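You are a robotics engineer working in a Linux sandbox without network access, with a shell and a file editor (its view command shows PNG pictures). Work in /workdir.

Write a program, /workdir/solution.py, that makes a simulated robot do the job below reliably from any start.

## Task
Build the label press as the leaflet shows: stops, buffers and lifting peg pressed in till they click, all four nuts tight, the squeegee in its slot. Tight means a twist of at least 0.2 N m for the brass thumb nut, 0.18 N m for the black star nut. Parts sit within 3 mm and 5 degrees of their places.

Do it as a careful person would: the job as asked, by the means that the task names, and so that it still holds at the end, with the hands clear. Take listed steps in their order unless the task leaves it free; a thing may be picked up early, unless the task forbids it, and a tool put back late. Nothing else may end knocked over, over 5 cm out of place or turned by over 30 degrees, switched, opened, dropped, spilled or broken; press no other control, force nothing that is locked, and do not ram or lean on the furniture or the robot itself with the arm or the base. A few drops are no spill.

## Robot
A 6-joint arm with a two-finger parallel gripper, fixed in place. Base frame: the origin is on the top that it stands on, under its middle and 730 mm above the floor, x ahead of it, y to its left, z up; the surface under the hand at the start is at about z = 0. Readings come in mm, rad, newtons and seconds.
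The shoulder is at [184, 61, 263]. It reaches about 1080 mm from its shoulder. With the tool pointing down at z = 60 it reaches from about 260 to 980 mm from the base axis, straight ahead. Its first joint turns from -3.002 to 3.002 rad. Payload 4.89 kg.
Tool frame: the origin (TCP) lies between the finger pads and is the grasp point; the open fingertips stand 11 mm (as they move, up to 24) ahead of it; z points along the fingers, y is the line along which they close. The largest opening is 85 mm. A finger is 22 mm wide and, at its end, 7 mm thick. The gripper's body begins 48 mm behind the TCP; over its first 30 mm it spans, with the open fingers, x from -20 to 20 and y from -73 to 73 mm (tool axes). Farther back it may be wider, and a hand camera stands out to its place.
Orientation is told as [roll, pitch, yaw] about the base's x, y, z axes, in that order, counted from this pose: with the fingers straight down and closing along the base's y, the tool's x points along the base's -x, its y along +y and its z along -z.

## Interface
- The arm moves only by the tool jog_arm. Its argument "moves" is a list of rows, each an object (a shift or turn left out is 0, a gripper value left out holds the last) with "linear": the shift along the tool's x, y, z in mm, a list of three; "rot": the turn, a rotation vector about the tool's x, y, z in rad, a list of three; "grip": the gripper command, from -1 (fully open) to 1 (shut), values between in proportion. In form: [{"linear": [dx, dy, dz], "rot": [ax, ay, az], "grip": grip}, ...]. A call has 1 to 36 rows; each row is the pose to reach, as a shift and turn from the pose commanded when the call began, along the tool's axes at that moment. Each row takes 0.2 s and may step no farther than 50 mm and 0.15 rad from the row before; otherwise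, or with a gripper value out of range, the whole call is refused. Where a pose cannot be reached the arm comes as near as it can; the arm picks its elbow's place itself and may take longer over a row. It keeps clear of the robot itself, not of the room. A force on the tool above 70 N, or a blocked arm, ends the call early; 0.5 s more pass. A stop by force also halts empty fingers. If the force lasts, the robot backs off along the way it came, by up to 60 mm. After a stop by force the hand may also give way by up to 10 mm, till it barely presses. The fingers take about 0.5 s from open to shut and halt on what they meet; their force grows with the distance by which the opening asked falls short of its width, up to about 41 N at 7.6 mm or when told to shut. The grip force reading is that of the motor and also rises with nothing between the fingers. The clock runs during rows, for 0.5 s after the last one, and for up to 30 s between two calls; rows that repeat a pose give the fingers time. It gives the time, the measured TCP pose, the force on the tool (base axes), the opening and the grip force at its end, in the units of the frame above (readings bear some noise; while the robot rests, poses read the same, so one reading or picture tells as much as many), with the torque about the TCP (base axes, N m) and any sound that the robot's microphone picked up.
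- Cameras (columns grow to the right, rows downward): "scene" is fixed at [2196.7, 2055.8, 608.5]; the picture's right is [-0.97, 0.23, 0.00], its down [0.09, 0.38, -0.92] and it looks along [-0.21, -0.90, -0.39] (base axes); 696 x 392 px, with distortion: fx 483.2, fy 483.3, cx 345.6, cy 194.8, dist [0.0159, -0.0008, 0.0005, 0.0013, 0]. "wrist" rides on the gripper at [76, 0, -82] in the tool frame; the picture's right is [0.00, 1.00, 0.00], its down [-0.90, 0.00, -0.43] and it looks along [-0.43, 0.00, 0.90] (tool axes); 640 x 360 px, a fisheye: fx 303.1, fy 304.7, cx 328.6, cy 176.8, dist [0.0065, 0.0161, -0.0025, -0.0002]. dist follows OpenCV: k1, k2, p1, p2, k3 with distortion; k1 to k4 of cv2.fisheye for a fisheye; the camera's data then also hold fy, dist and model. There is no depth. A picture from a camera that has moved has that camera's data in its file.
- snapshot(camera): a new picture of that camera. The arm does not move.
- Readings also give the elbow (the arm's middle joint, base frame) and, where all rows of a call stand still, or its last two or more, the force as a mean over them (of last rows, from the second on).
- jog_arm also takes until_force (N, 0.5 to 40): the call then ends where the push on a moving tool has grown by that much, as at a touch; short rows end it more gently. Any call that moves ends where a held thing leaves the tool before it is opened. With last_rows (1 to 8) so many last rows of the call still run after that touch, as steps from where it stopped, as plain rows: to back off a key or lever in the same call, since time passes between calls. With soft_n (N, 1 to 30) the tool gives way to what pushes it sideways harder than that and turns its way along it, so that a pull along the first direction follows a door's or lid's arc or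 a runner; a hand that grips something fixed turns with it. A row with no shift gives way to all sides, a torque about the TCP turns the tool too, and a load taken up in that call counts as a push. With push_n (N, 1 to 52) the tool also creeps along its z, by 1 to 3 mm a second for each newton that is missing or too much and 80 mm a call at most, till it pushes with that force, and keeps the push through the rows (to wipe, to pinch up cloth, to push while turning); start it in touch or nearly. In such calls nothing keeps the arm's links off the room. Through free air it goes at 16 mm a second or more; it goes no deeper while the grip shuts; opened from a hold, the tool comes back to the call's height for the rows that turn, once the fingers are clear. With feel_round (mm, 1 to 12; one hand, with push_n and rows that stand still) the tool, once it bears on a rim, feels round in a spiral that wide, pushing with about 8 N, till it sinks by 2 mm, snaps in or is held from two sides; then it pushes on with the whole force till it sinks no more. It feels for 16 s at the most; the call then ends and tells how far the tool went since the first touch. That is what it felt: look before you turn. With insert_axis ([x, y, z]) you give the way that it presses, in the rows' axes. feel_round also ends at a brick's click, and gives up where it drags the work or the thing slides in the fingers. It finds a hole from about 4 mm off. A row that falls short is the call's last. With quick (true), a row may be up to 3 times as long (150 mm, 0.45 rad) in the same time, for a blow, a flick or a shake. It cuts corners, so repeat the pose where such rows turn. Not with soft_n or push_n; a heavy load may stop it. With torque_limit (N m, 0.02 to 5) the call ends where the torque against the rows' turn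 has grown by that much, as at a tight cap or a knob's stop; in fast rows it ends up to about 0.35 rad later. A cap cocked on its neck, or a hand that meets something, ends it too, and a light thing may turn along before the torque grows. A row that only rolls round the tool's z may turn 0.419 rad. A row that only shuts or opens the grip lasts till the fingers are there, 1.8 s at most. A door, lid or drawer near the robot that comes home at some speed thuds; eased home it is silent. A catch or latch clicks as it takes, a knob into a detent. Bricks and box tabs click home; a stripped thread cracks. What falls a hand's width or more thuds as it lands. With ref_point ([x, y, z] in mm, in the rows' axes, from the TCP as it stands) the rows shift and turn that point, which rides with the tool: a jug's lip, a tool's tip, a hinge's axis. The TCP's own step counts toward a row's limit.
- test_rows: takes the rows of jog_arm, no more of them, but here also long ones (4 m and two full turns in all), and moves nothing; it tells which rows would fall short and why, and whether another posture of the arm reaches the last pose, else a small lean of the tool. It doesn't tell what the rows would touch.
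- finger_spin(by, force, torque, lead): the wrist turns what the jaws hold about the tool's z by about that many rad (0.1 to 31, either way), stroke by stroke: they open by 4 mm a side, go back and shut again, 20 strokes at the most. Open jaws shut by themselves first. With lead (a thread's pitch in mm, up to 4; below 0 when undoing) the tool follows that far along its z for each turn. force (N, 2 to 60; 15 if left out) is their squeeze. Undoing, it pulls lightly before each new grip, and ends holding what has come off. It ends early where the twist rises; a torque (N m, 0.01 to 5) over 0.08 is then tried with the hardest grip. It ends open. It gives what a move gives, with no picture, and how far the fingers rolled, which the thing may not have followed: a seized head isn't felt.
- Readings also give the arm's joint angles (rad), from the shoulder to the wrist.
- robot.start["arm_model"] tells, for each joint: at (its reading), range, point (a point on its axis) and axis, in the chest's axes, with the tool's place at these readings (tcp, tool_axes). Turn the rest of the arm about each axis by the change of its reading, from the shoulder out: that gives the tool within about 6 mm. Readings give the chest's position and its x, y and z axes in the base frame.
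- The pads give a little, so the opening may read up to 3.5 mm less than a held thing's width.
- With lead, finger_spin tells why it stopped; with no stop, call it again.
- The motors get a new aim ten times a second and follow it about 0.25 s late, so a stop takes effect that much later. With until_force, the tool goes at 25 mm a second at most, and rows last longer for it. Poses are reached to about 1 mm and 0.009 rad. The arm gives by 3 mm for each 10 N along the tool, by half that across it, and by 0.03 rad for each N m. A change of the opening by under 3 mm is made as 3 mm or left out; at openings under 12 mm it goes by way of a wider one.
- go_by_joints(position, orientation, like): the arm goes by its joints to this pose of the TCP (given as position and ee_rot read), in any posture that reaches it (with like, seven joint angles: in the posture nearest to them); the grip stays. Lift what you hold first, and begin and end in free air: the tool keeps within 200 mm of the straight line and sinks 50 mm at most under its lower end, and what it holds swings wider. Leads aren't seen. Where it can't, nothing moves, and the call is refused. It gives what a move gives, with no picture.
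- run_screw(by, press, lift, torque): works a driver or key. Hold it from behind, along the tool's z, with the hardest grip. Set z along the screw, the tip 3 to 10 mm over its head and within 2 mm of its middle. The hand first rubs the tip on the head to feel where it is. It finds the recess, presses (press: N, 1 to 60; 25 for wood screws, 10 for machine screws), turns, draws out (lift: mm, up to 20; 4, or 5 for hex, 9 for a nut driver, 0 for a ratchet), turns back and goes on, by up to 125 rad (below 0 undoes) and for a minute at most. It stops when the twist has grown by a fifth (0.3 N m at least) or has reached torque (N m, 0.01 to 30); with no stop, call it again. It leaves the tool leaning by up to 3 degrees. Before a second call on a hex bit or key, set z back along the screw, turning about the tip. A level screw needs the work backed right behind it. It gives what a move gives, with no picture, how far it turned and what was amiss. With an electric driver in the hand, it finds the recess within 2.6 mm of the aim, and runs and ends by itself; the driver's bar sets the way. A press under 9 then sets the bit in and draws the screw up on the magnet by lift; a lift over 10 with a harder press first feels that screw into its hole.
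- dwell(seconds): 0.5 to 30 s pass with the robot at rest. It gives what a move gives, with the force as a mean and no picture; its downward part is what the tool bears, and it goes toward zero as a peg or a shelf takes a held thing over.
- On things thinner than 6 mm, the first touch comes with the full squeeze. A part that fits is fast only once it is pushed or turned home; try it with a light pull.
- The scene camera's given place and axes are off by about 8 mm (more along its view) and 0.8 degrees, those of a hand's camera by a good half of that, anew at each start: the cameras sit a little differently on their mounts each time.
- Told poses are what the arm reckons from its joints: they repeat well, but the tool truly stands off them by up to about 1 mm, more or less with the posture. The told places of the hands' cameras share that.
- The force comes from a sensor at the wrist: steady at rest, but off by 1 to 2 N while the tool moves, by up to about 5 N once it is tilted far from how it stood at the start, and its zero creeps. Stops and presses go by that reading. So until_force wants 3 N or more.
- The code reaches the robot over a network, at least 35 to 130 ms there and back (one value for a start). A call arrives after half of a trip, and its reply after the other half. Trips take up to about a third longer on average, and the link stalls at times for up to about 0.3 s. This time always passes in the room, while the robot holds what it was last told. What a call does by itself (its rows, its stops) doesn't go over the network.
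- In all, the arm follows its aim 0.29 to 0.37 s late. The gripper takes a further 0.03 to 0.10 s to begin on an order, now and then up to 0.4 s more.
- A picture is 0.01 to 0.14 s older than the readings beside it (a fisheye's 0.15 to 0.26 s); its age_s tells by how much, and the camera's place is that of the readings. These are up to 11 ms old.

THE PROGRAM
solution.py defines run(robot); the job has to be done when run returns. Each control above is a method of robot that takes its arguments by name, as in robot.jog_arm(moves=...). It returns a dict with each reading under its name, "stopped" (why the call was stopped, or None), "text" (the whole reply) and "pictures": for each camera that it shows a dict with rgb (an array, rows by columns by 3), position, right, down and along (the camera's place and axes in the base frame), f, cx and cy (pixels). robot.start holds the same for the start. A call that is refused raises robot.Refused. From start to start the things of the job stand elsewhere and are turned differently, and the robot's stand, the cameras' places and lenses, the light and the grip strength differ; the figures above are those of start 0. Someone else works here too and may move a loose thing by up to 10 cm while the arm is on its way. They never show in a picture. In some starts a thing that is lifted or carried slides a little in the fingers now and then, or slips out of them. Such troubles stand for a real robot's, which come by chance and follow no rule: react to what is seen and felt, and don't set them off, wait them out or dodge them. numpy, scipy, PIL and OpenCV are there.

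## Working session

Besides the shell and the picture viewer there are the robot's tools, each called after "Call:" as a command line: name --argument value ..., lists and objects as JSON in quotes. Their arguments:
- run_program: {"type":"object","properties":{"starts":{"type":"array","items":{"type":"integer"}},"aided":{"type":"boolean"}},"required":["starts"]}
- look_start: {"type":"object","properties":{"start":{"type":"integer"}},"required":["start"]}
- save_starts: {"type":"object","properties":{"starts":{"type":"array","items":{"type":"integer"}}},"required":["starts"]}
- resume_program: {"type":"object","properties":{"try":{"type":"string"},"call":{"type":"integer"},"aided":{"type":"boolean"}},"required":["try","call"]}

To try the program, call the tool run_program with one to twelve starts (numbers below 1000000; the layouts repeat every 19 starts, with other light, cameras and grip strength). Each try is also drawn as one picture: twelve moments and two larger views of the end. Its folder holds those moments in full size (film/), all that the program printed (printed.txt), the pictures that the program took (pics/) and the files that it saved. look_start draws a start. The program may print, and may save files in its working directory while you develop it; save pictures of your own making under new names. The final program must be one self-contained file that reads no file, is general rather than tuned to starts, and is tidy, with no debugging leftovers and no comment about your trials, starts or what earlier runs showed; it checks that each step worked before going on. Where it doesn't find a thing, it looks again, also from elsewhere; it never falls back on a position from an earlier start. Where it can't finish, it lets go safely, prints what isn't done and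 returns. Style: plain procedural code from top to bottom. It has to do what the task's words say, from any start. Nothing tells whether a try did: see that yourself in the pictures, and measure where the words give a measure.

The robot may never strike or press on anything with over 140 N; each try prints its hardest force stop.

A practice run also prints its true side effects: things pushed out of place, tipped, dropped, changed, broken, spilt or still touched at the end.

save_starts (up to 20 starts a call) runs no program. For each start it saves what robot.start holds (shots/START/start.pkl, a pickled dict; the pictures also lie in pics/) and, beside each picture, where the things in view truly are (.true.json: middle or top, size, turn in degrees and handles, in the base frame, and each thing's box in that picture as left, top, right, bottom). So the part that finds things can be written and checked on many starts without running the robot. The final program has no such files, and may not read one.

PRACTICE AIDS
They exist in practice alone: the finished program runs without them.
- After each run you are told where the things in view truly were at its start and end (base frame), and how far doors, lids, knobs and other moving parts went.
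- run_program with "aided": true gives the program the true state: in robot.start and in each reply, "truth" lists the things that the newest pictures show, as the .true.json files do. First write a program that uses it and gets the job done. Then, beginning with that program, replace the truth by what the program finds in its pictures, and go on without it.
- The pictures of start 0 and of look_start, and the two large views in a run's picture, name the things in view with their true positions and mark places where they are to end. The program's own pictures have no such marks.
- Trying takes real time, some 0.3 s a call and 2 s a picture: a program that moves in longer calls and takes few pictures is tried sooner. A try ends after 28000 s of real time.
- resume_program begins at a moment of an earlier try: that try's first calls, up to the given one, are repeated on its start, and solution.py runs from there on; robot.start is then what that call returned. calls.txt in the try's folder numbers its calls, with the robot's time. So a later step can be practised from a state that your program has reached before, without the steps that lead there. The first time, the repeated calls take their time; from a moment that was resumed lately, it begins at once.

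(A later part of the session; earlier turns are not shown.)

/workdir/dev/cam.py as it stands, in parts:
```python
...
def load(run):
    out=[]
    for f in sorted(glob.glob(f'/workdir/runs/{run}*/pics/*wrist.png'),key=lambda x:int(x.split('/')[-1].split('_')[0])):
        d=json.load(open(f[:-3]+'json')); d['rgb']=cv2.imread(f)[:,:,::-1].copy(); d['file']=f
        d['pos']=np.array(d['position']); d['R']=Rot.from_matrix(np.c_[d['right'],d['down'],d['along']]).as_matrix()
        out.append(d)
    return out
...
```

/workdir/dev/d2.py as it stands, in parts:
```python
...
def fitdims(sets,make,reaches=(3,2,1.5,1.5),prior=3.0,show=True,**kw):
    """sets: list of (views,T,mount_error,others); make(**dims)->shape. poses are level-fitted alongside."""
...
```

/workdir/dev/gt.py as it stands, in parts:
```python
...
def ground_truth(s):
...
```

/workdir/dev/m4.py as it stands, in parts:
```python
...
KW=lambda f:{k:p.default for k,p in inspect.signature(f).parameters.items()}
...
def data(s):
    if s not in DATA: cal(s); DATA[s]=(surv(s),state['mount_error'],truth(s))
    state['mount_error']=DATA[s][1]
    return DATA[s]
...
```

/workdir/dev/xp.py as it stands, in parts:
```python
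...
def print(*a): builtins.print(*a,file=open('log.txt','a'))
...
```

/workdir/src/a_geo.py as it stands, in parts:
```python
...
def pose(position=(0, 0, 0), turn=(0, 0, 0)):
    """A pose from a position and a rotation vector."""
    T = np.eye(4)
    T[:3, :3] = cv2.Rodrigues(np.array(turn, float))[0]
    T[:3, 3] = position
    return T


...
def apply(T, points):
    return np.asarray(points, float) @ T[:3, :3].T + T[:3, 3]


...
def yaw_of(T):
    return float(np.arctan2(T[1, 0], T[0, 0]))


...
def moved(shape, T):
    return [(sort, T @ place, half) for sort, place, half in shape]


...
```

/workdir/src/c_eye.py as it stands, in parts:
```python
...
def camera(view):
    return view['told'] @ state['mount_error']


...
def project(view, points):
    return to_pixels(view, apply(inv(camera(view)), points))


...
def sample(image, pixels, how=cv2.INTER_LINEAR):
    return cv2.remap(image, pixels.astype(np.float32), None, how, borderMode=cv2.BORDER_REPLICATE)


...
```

View /workdir/dev/v1.png

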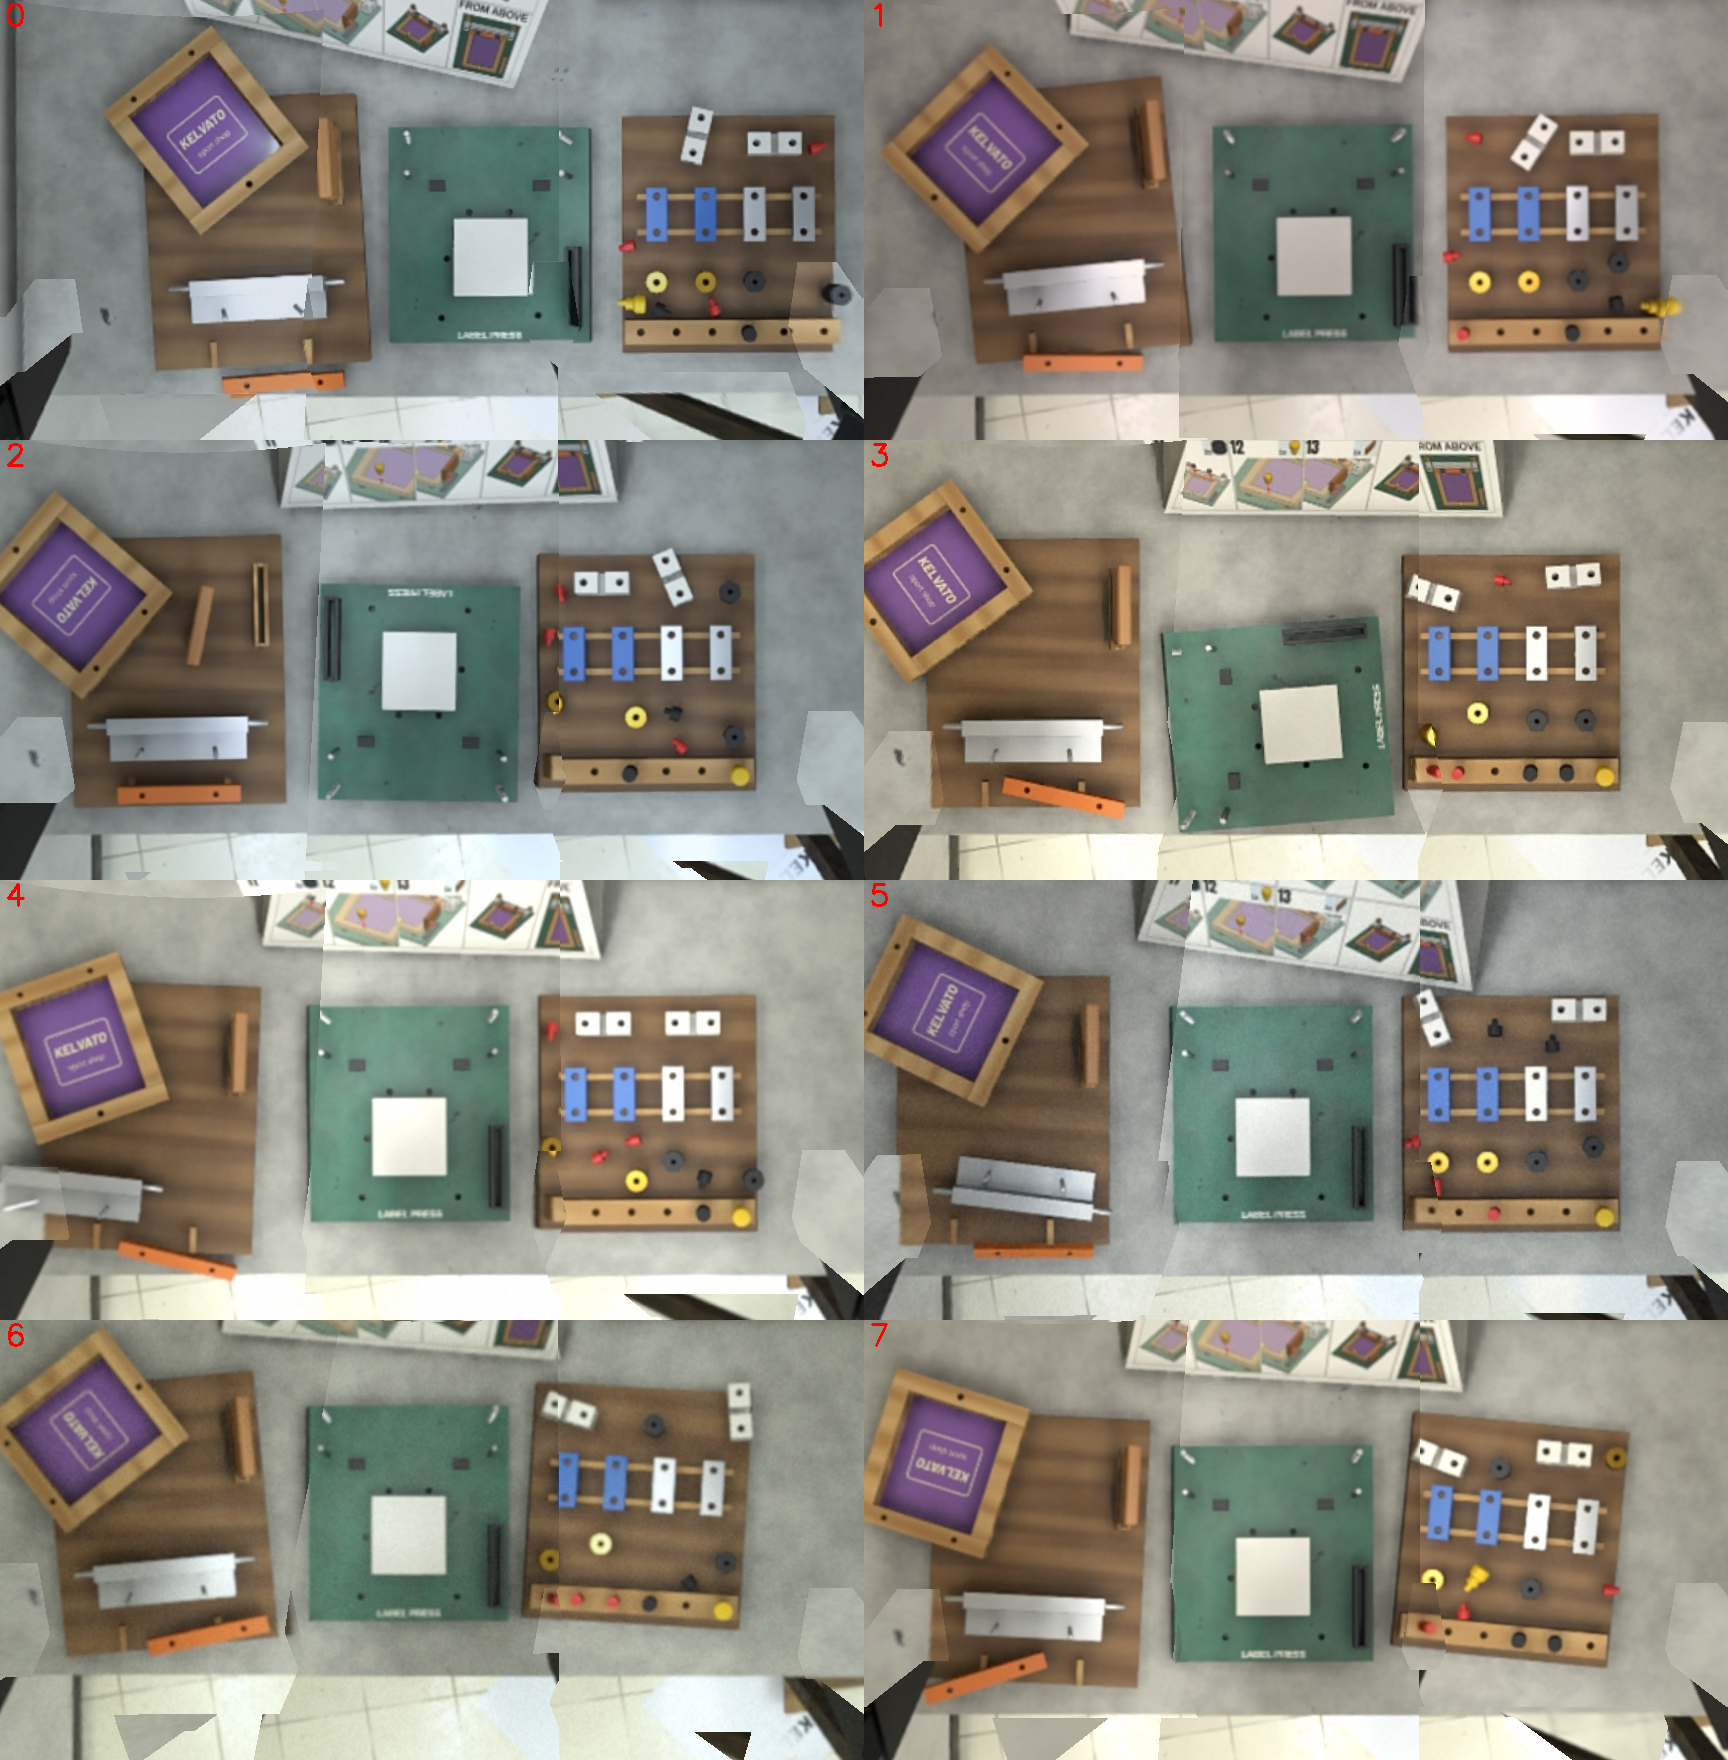

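View /workdir/dev/v2.png

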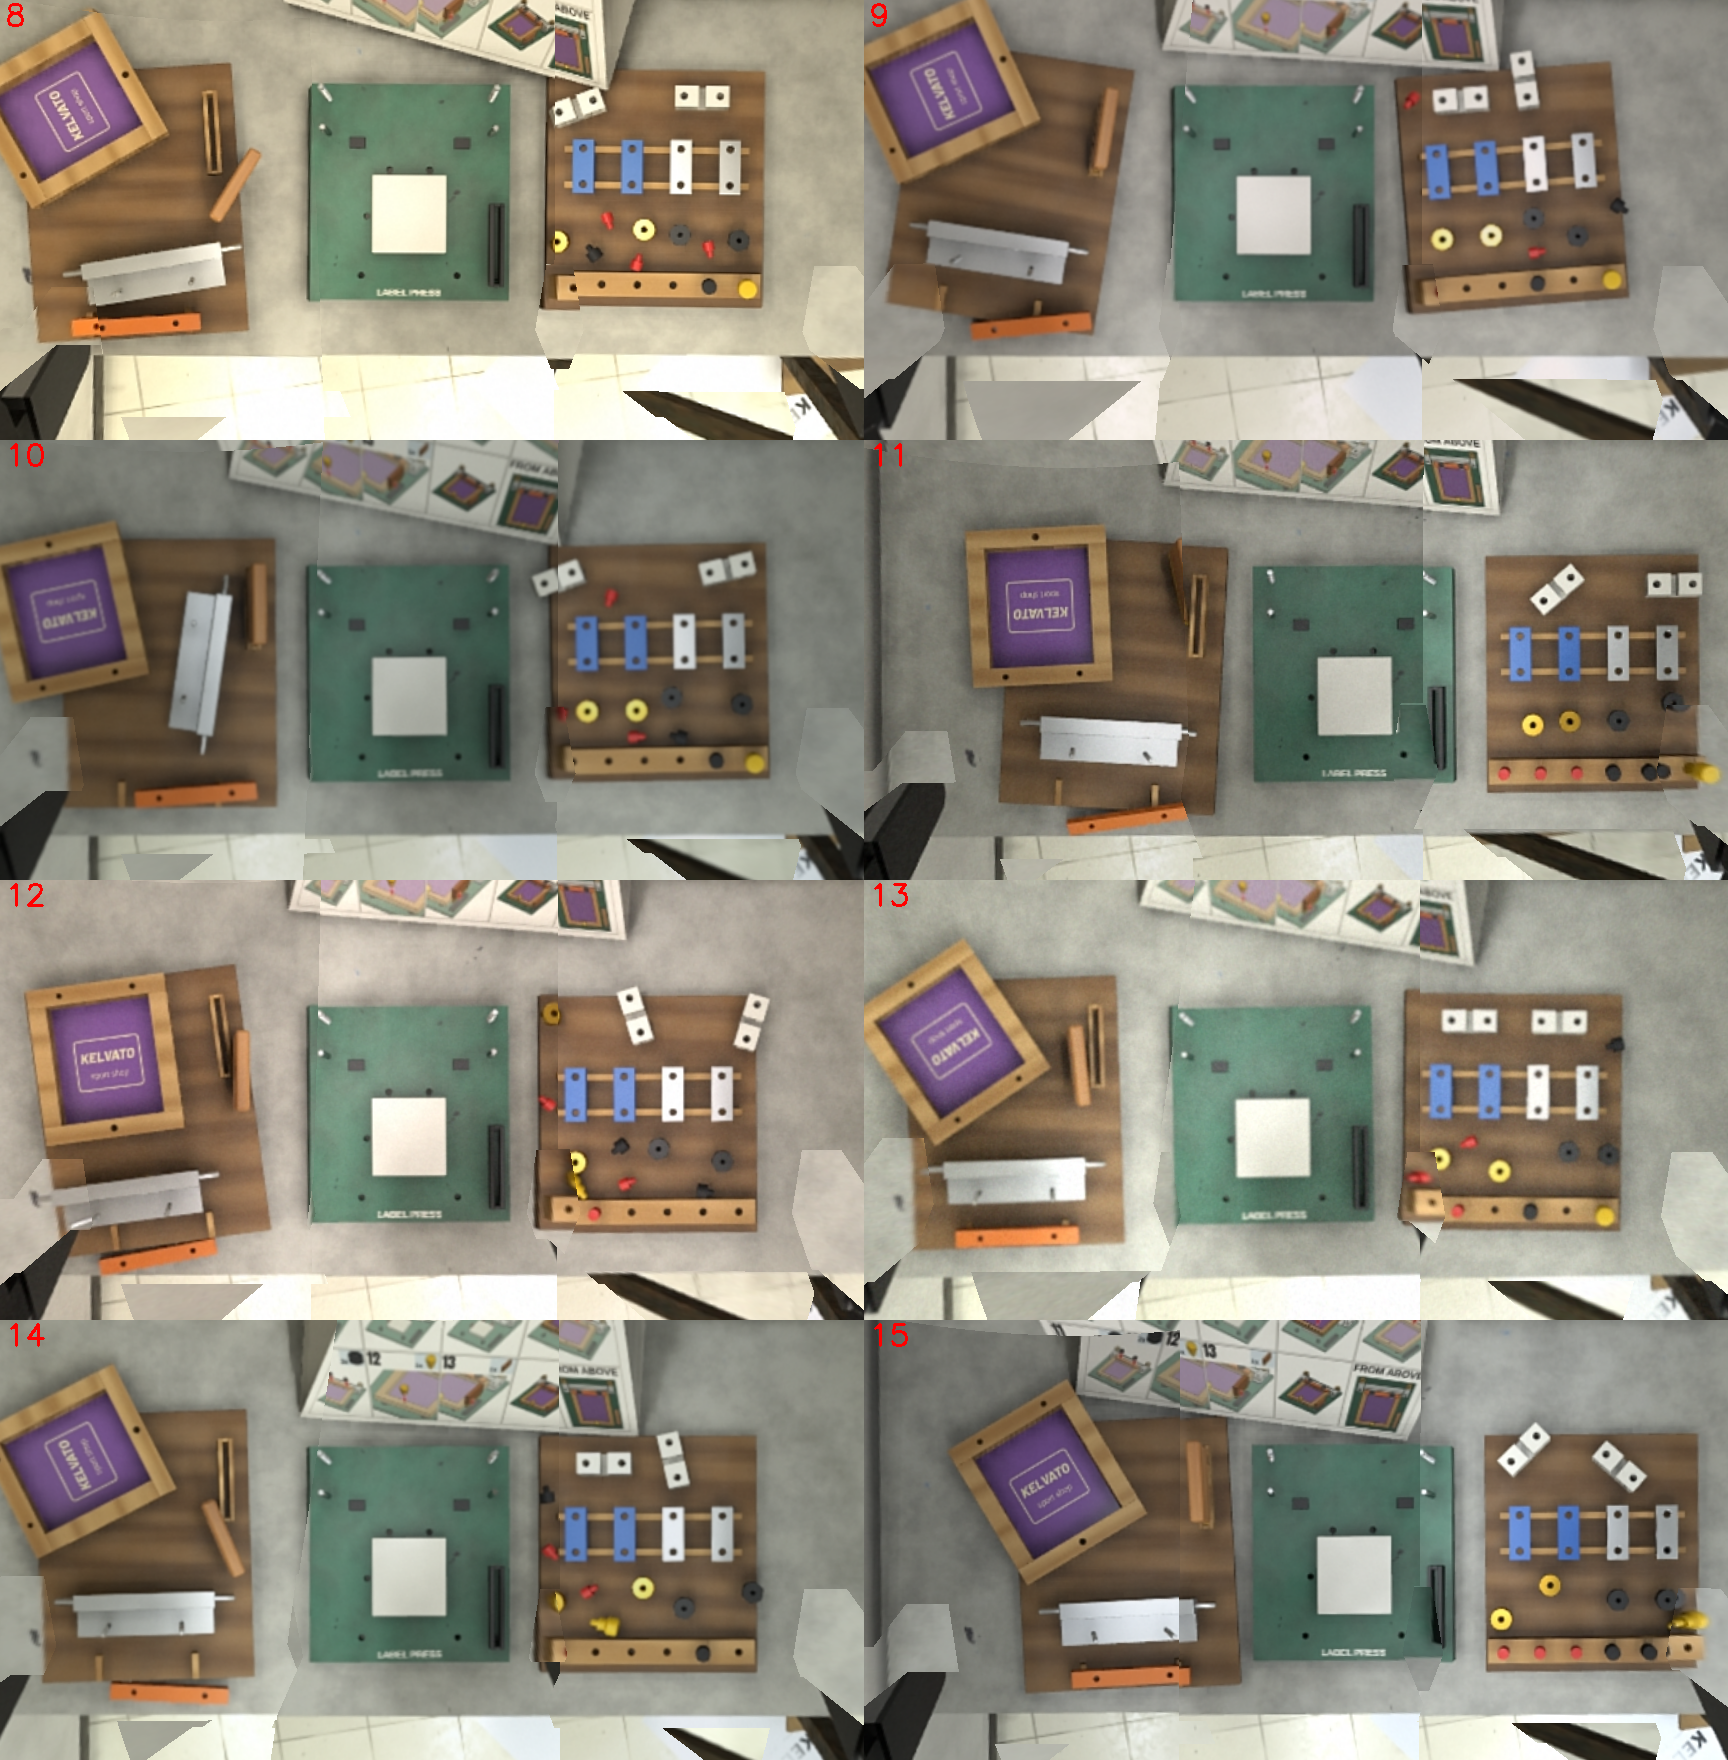

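View /workdir/dev/v.png

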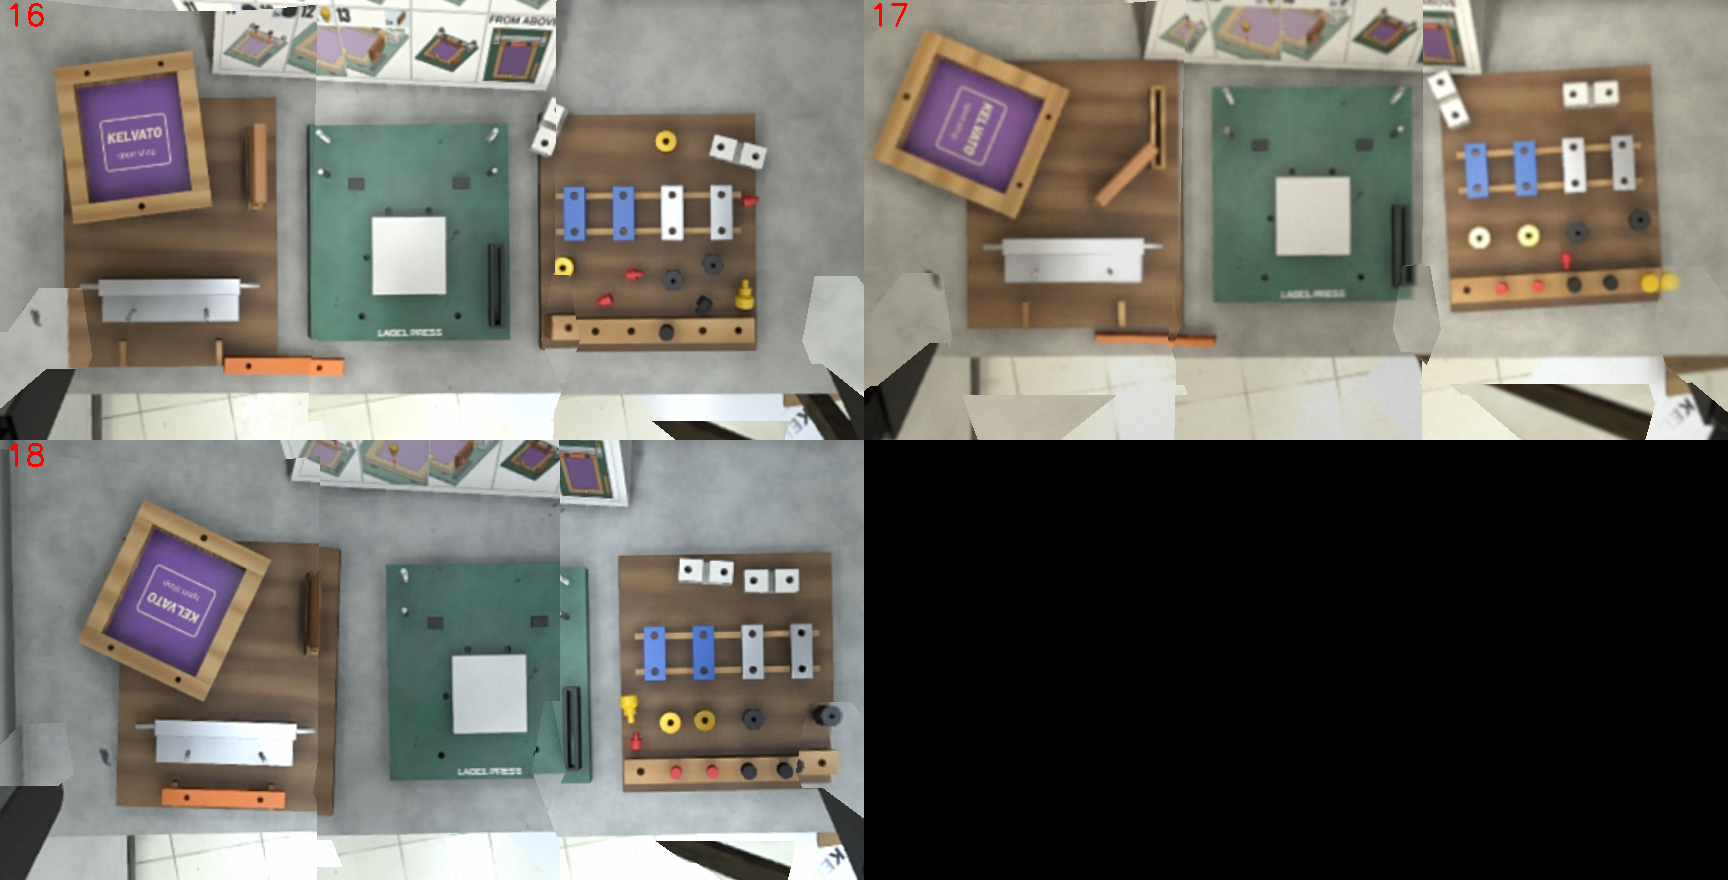

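```bash
cd /workdir/dev; cat > o3.py <<'E'
from gt import *
import pickle
for s in (0,3,8,15):
    d=pickle.load(open(f'/workdir/shots/{s}/start.pkl','rb')); print(s,d['chest_position'] if 'chest_position' in d else [k for k in d]); 
print(d['arm_model'])
ims=[]
for s in range(19):
    V,me,TT=data(s); G=[g for g in ground_truth(s) if g[0]=='leaflet']
    if not G: print(s,'no leaflet'); continue
    T,q=fit([V[i] for i in (1,2,3,11)],SHAPES['leaflet'],G[0][1],[20,20,.01,1e-4,1e-4,.1],reaches=(10,6,3,2))
    print(s,T[:3,3],round(yaw_of(T),2),round(q,2),(inv(G[0][1])@T)[:3,3])
    h=np.arange(320,-20,-1.); y=np.arange(-240,240,1.)
    P=np.stack([np.zeros((len(h),len(y))),*np.meshgrid(h,y,indexing='ij')[::-1]],-1)
    P=apply(T@pose(turn=(0,-0.468,0)),P)
    ims.append(sample(V[11]['rgb'],project(V[11],P)))
m=np.median(ims,0)
cv2.imwrite('v.png',cv2.resize(m[:,:,::-1],None,fx=2,fy=2))
E
python3 o3.py
```

```text
0 ['stopped', 'text', 'time', 'position', 'ee_rot', 'contact_force', 'moment', 'finger_gap', 'grip_force', 'joint angles', 'elbow', 'chest position', 'chest axes', 'pictures', 'arm_model']
3 ['stopped', 'text', 'time', 'position', 'ee_rot', 'contact_force', 'moment', 'finger_gap', 'grip_force', 'joint angles', 'elbow', 'chest position', 'chest axes', 'pictures', 'arm_model']
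8 ['stopped', 'text', 'time', 'position', 'ee_rot', 'contact_force', 'moment', 'finger_gap', 'grip_force', 'joint angles', 'elbow', 'chest position', 'chest axes', 'pictures', 'arm_model']
15 ['stopped', 'text', 'time', 'position', 'ee_rot', 'contact_force', 'moment', 'finger_gap', 'grip_force', 'joint angles', 'elbow', 'chest position', 'chest axes', 'pictures', 'arm_model']
{'at': [-0.59167, -0.00384, 0.0, 1.96192, 1.95686, 1.57237, -0.59079], 'range': [[-2.96706, 2.96706], [-1.65806, 1.95477], [0.0, 0.0], [0.03491, 2.86234], [-1.15192, 4.76475], [-2.96706, 2.96706], [-3.05433, 3.05433]], 'point': [[60.0, 0.0, 0.0], [137.0, 114.5, 0.0], [137.0, 114.5, 0.0], [62.6, 6.7, 425.0], [363.8, -195.7, 277.0], [434.7, -90.3, 277.0], [517.5, -146.1, 176.8]], 'axis': [[0.0, 0.0, 1.0], [0.5577, 0.83, 0.0], [0.0, 0.0, 0.0], [0.5577, 0.83, 0.0], [-0.5577, -0.83, 0.0], [-0.83, 0.5577, 0.0013], [-0.0019, -0.0006, -1.0]], 'slides': [False, False, False, False, False, False, False], 'tcp': [517.2, -146.2, 34.8], 'tool_axes': [[-1.0, 0.0008, 0.0019], [0.0008, 1.0, -0.0006], [-0.0019, -0.0006, -1.0]]}
0 no leaflet
1 [ 218.63 -484.17    0.  ] -0.14 0.5 [-1.14 -0.34  0.  ]
2 [ 223.93 -387.86   -0.  ] 0.03 0.53 [-4.06 -0.47 -0.  ]
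3 no leaflet
4 [ 234.28 -411.84    0.  ] -0.03 0.54 [-2.65 -0.58  0.  ]
5 no leaflet
6 [ 175.36 -462.1     0.  ] -0.08 0.81 [-3.37  0.98  0.  ]
7 [ 218.94 -413.36    0.  ] -0.06 0.55 [-1.85  0.21  0.  ]
8 [ 203.95 -393.73    5.  ] -0.27 0.71 [-1.08  2.53 -0.  ]
9 [ 219.29 -366.91    0.  ] -0.06 0.8 [-2.59  1.61  0.  ]
10 [ 234.23 -457.22    0.  ] -0.2 0.47 [-2.56 -0.81  0.  ]
11 [ 218.48 -366.57    0.  ] -0.08 0.53 [-1.95 -2.38  0.  ]
12 [ 200.85 -379.11    0.  ] -0.08 0.67 [-0.71 -0.8   0.  ]
13 [ 212.8  -397.38    0.  ] -0.16 0.54 [-1.07 -3.95  0.  ]
14 no leaflet
15 no leaflet
16 [ 249.34 -476.35    0.  ] -0.05 0.5 [-2.4  -2.45  0.  ]
17 [ 227.5  -389.45    0.  ] -0.04 0.54 [-1.29 -1.49  0.  ]
18 no leaflet[ WARN:0@4.738] global loadsave.cpp:1063 imwrite_ Unsupported depth image for selected encoder is fallbacked to CV_8U.
```

View /workdir/dev/v.png

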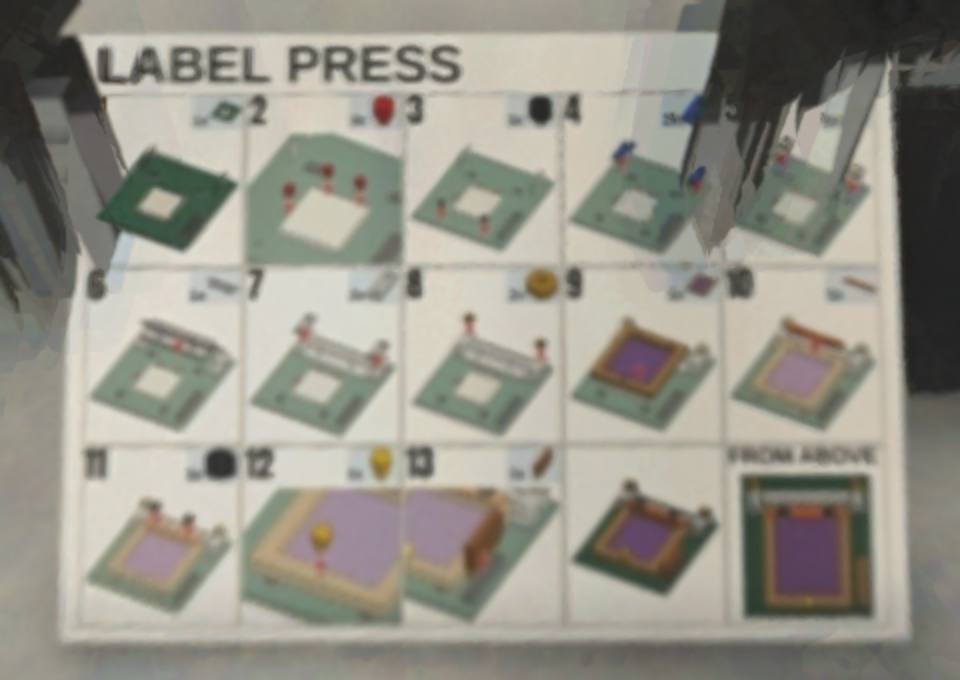

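```bash
cd /workdir/dev; cat > o4.py <<'E'
from gt import *
import pickle
print({(tuple(d['chest position']),tuple(d['arm_model']['point'][0])) for d in (pickle.load(open(f'/workdir/shots/{s}/start.pkl','rb')) for s in range(19))})
sets=[]
for s in (1,2,4,6,7,9,10,11,12,13,16,17):
    V,me,TT=data(s); G=[g for g in ground_truth(s) if g[0]=='leaflet']
    T,q=fit([V[i] for i in (1,2,3,11)],SHAPES['leaflet'],G[0][1],[20,20,.01,1e-4,1e-4,.1],reaches=(10,6,3,2))
    sets.append(([V[i] for i in (1,2,3,11,12,13)],T,me,()))
def lf(w=210,h=297,lean=46.8): return moved([box(-3,0,-w,w,0,h)],pose(turn=(0,-lean/100,0)))
fitdims(sets,lf,reaches=(8,6,4,3,2),prior=10,**KW(lf))
for i in (1,2,3,4,5,6,7,8,11,16,17,18,19): print(i,camera(V[i])[:3,3],camera(V[i])[:3,2])
for s in range(19):
    print(s,[(k[:4],round(T[2,3]),round(np.degrees(np.arccos(np.clip(T[2,2],-1,1))))) for k,T,q in ground_truth(s) if k in('strip','hinge bar','screen','squeegee','lifting peg','block','thumb nut','star nut') and (k in('strip','lifting peg') or abs(T[2,3]-9)>1.2)])
E
python3 o4.py
```

```text
{((-0.0, -0.2, 263.0), (60.0, 0.0, 0.0)), ((0.0, 0.2, 263.2), (60.0, 0.0, 0.0)), ((0.0, -0.0, 263.1), (60.0, 0.0, 0.0)), ((0.1, -0.1, 263.0), (60.0, 0.0, 0.0)), ((-0.1, 0.0, 263.2), (60.0, 0.0, 0.0)), ((-0.0, 0.0, 262.9), (60.0, 0.0, 0.0)), ((-0.0, 0.1, 262.9), (60.0, 0.0, 0.0)), ((-0.1, 0.1, 262.9), (60.0, 0.0, 0.0)), ((0.0, -0.3, 263.2), (60.0, 0.0, 0.0)), ((0.0, 0.0, 263.0), (60.0, 0.0, 0.0)), ((-1.5, -0.0, 263.0), (60.0, 0.0, 0.0)), ((0.1, 0.1, 263.0), (60.0, 0.0, 0.0)), ((0.1, 0.3, 263.0), (60.0, 0.0, 0.0)), ((-0.1, 0.3, 262.9), (60.0, 0.0, 0.0)), ((0.0, 0.1, 263.1), (60.0, 0.0, 0.0)), ((0.1, 0.1, 262.9), (60.0, 0.0, 0.0)), ((0.1, -0.2, 262.9), (60.0, 0.0, 0.0))}
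n 4303 med 0.595 w=209.90(0.04) h=303.91(0.06) lean=46.50(0.08)
1 [ 422.26 -693.62  470.39] [ 0.04 -0.01 -1.  ]
2 [ 429.6  -417.61  471.2 ] [-0.  0. -1.]
3 [430.83 -87.35 469.59] [-0.   -0.01 -1.  ]
4 [272.21 -44.08 218.16] [ 0.15 -0.   -0.99]
5 [431.82 -43.48 218.06] [ 0.15 -0.   -0.99]
6 [ 431.42 -173.88  218.66] [ 0.15 -0.   -0.99]
7 [ 270.84 -173.37  217.05] [ 0.16 -0.   -0.99]
8 [ 391.71 -385.94  280.48] [-0.   -0.01 -1.  ]
11 [ 442.85 -422.46  454.73] [-0.57 -0.02 -0.82]
16 [ 349.56 -627.27  277.39] [ 0.1  -0.   -0.99]
17 [ 278.26 -810.47  306.89] [ 0.1  -0.   -0.99]
18 [ 449.96 -686.67  280.29] [ 0.1  -0.   -0.99]
19 [ 552.46 -584.17  219.19] [ 0.1  -0.   -0.99]
0 [('stri', -1, 0), ('lift', 20, 95)]
1 [('stri', 10, 10)]
2 [('stri', 17, 0)]
3 [('stri', 15, 6), ('lift', 21, 0)]
4 [('stri', 6, 15)]
5 [('stri', 6, 35)]
6 [('stri', 15, 5), ('lift', 21, 0)]
7 [('stri', 18, 6), ('lift', 21, 93)]
8 [('stri', 17, 0)]
9 [('stri', 16, 12)]
10 [('stri', 13, 18)]
11 [('stri', 13, 25)]
12 [('stri', 0, 0), ('lift', 20, 84)]
13 [('stri', 17, 0), ('lift', 21, 0)]
14 [('stri', 0, 0)]
15 [('stri', 17, 0), ('lift', 20, 95)]
16 [('hing', 7, 0), ('stri', 7, 6)]
17 [('stri', 7, 94)]
18 [('stri', 16, 0), ('lift', 21, 92)]
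```

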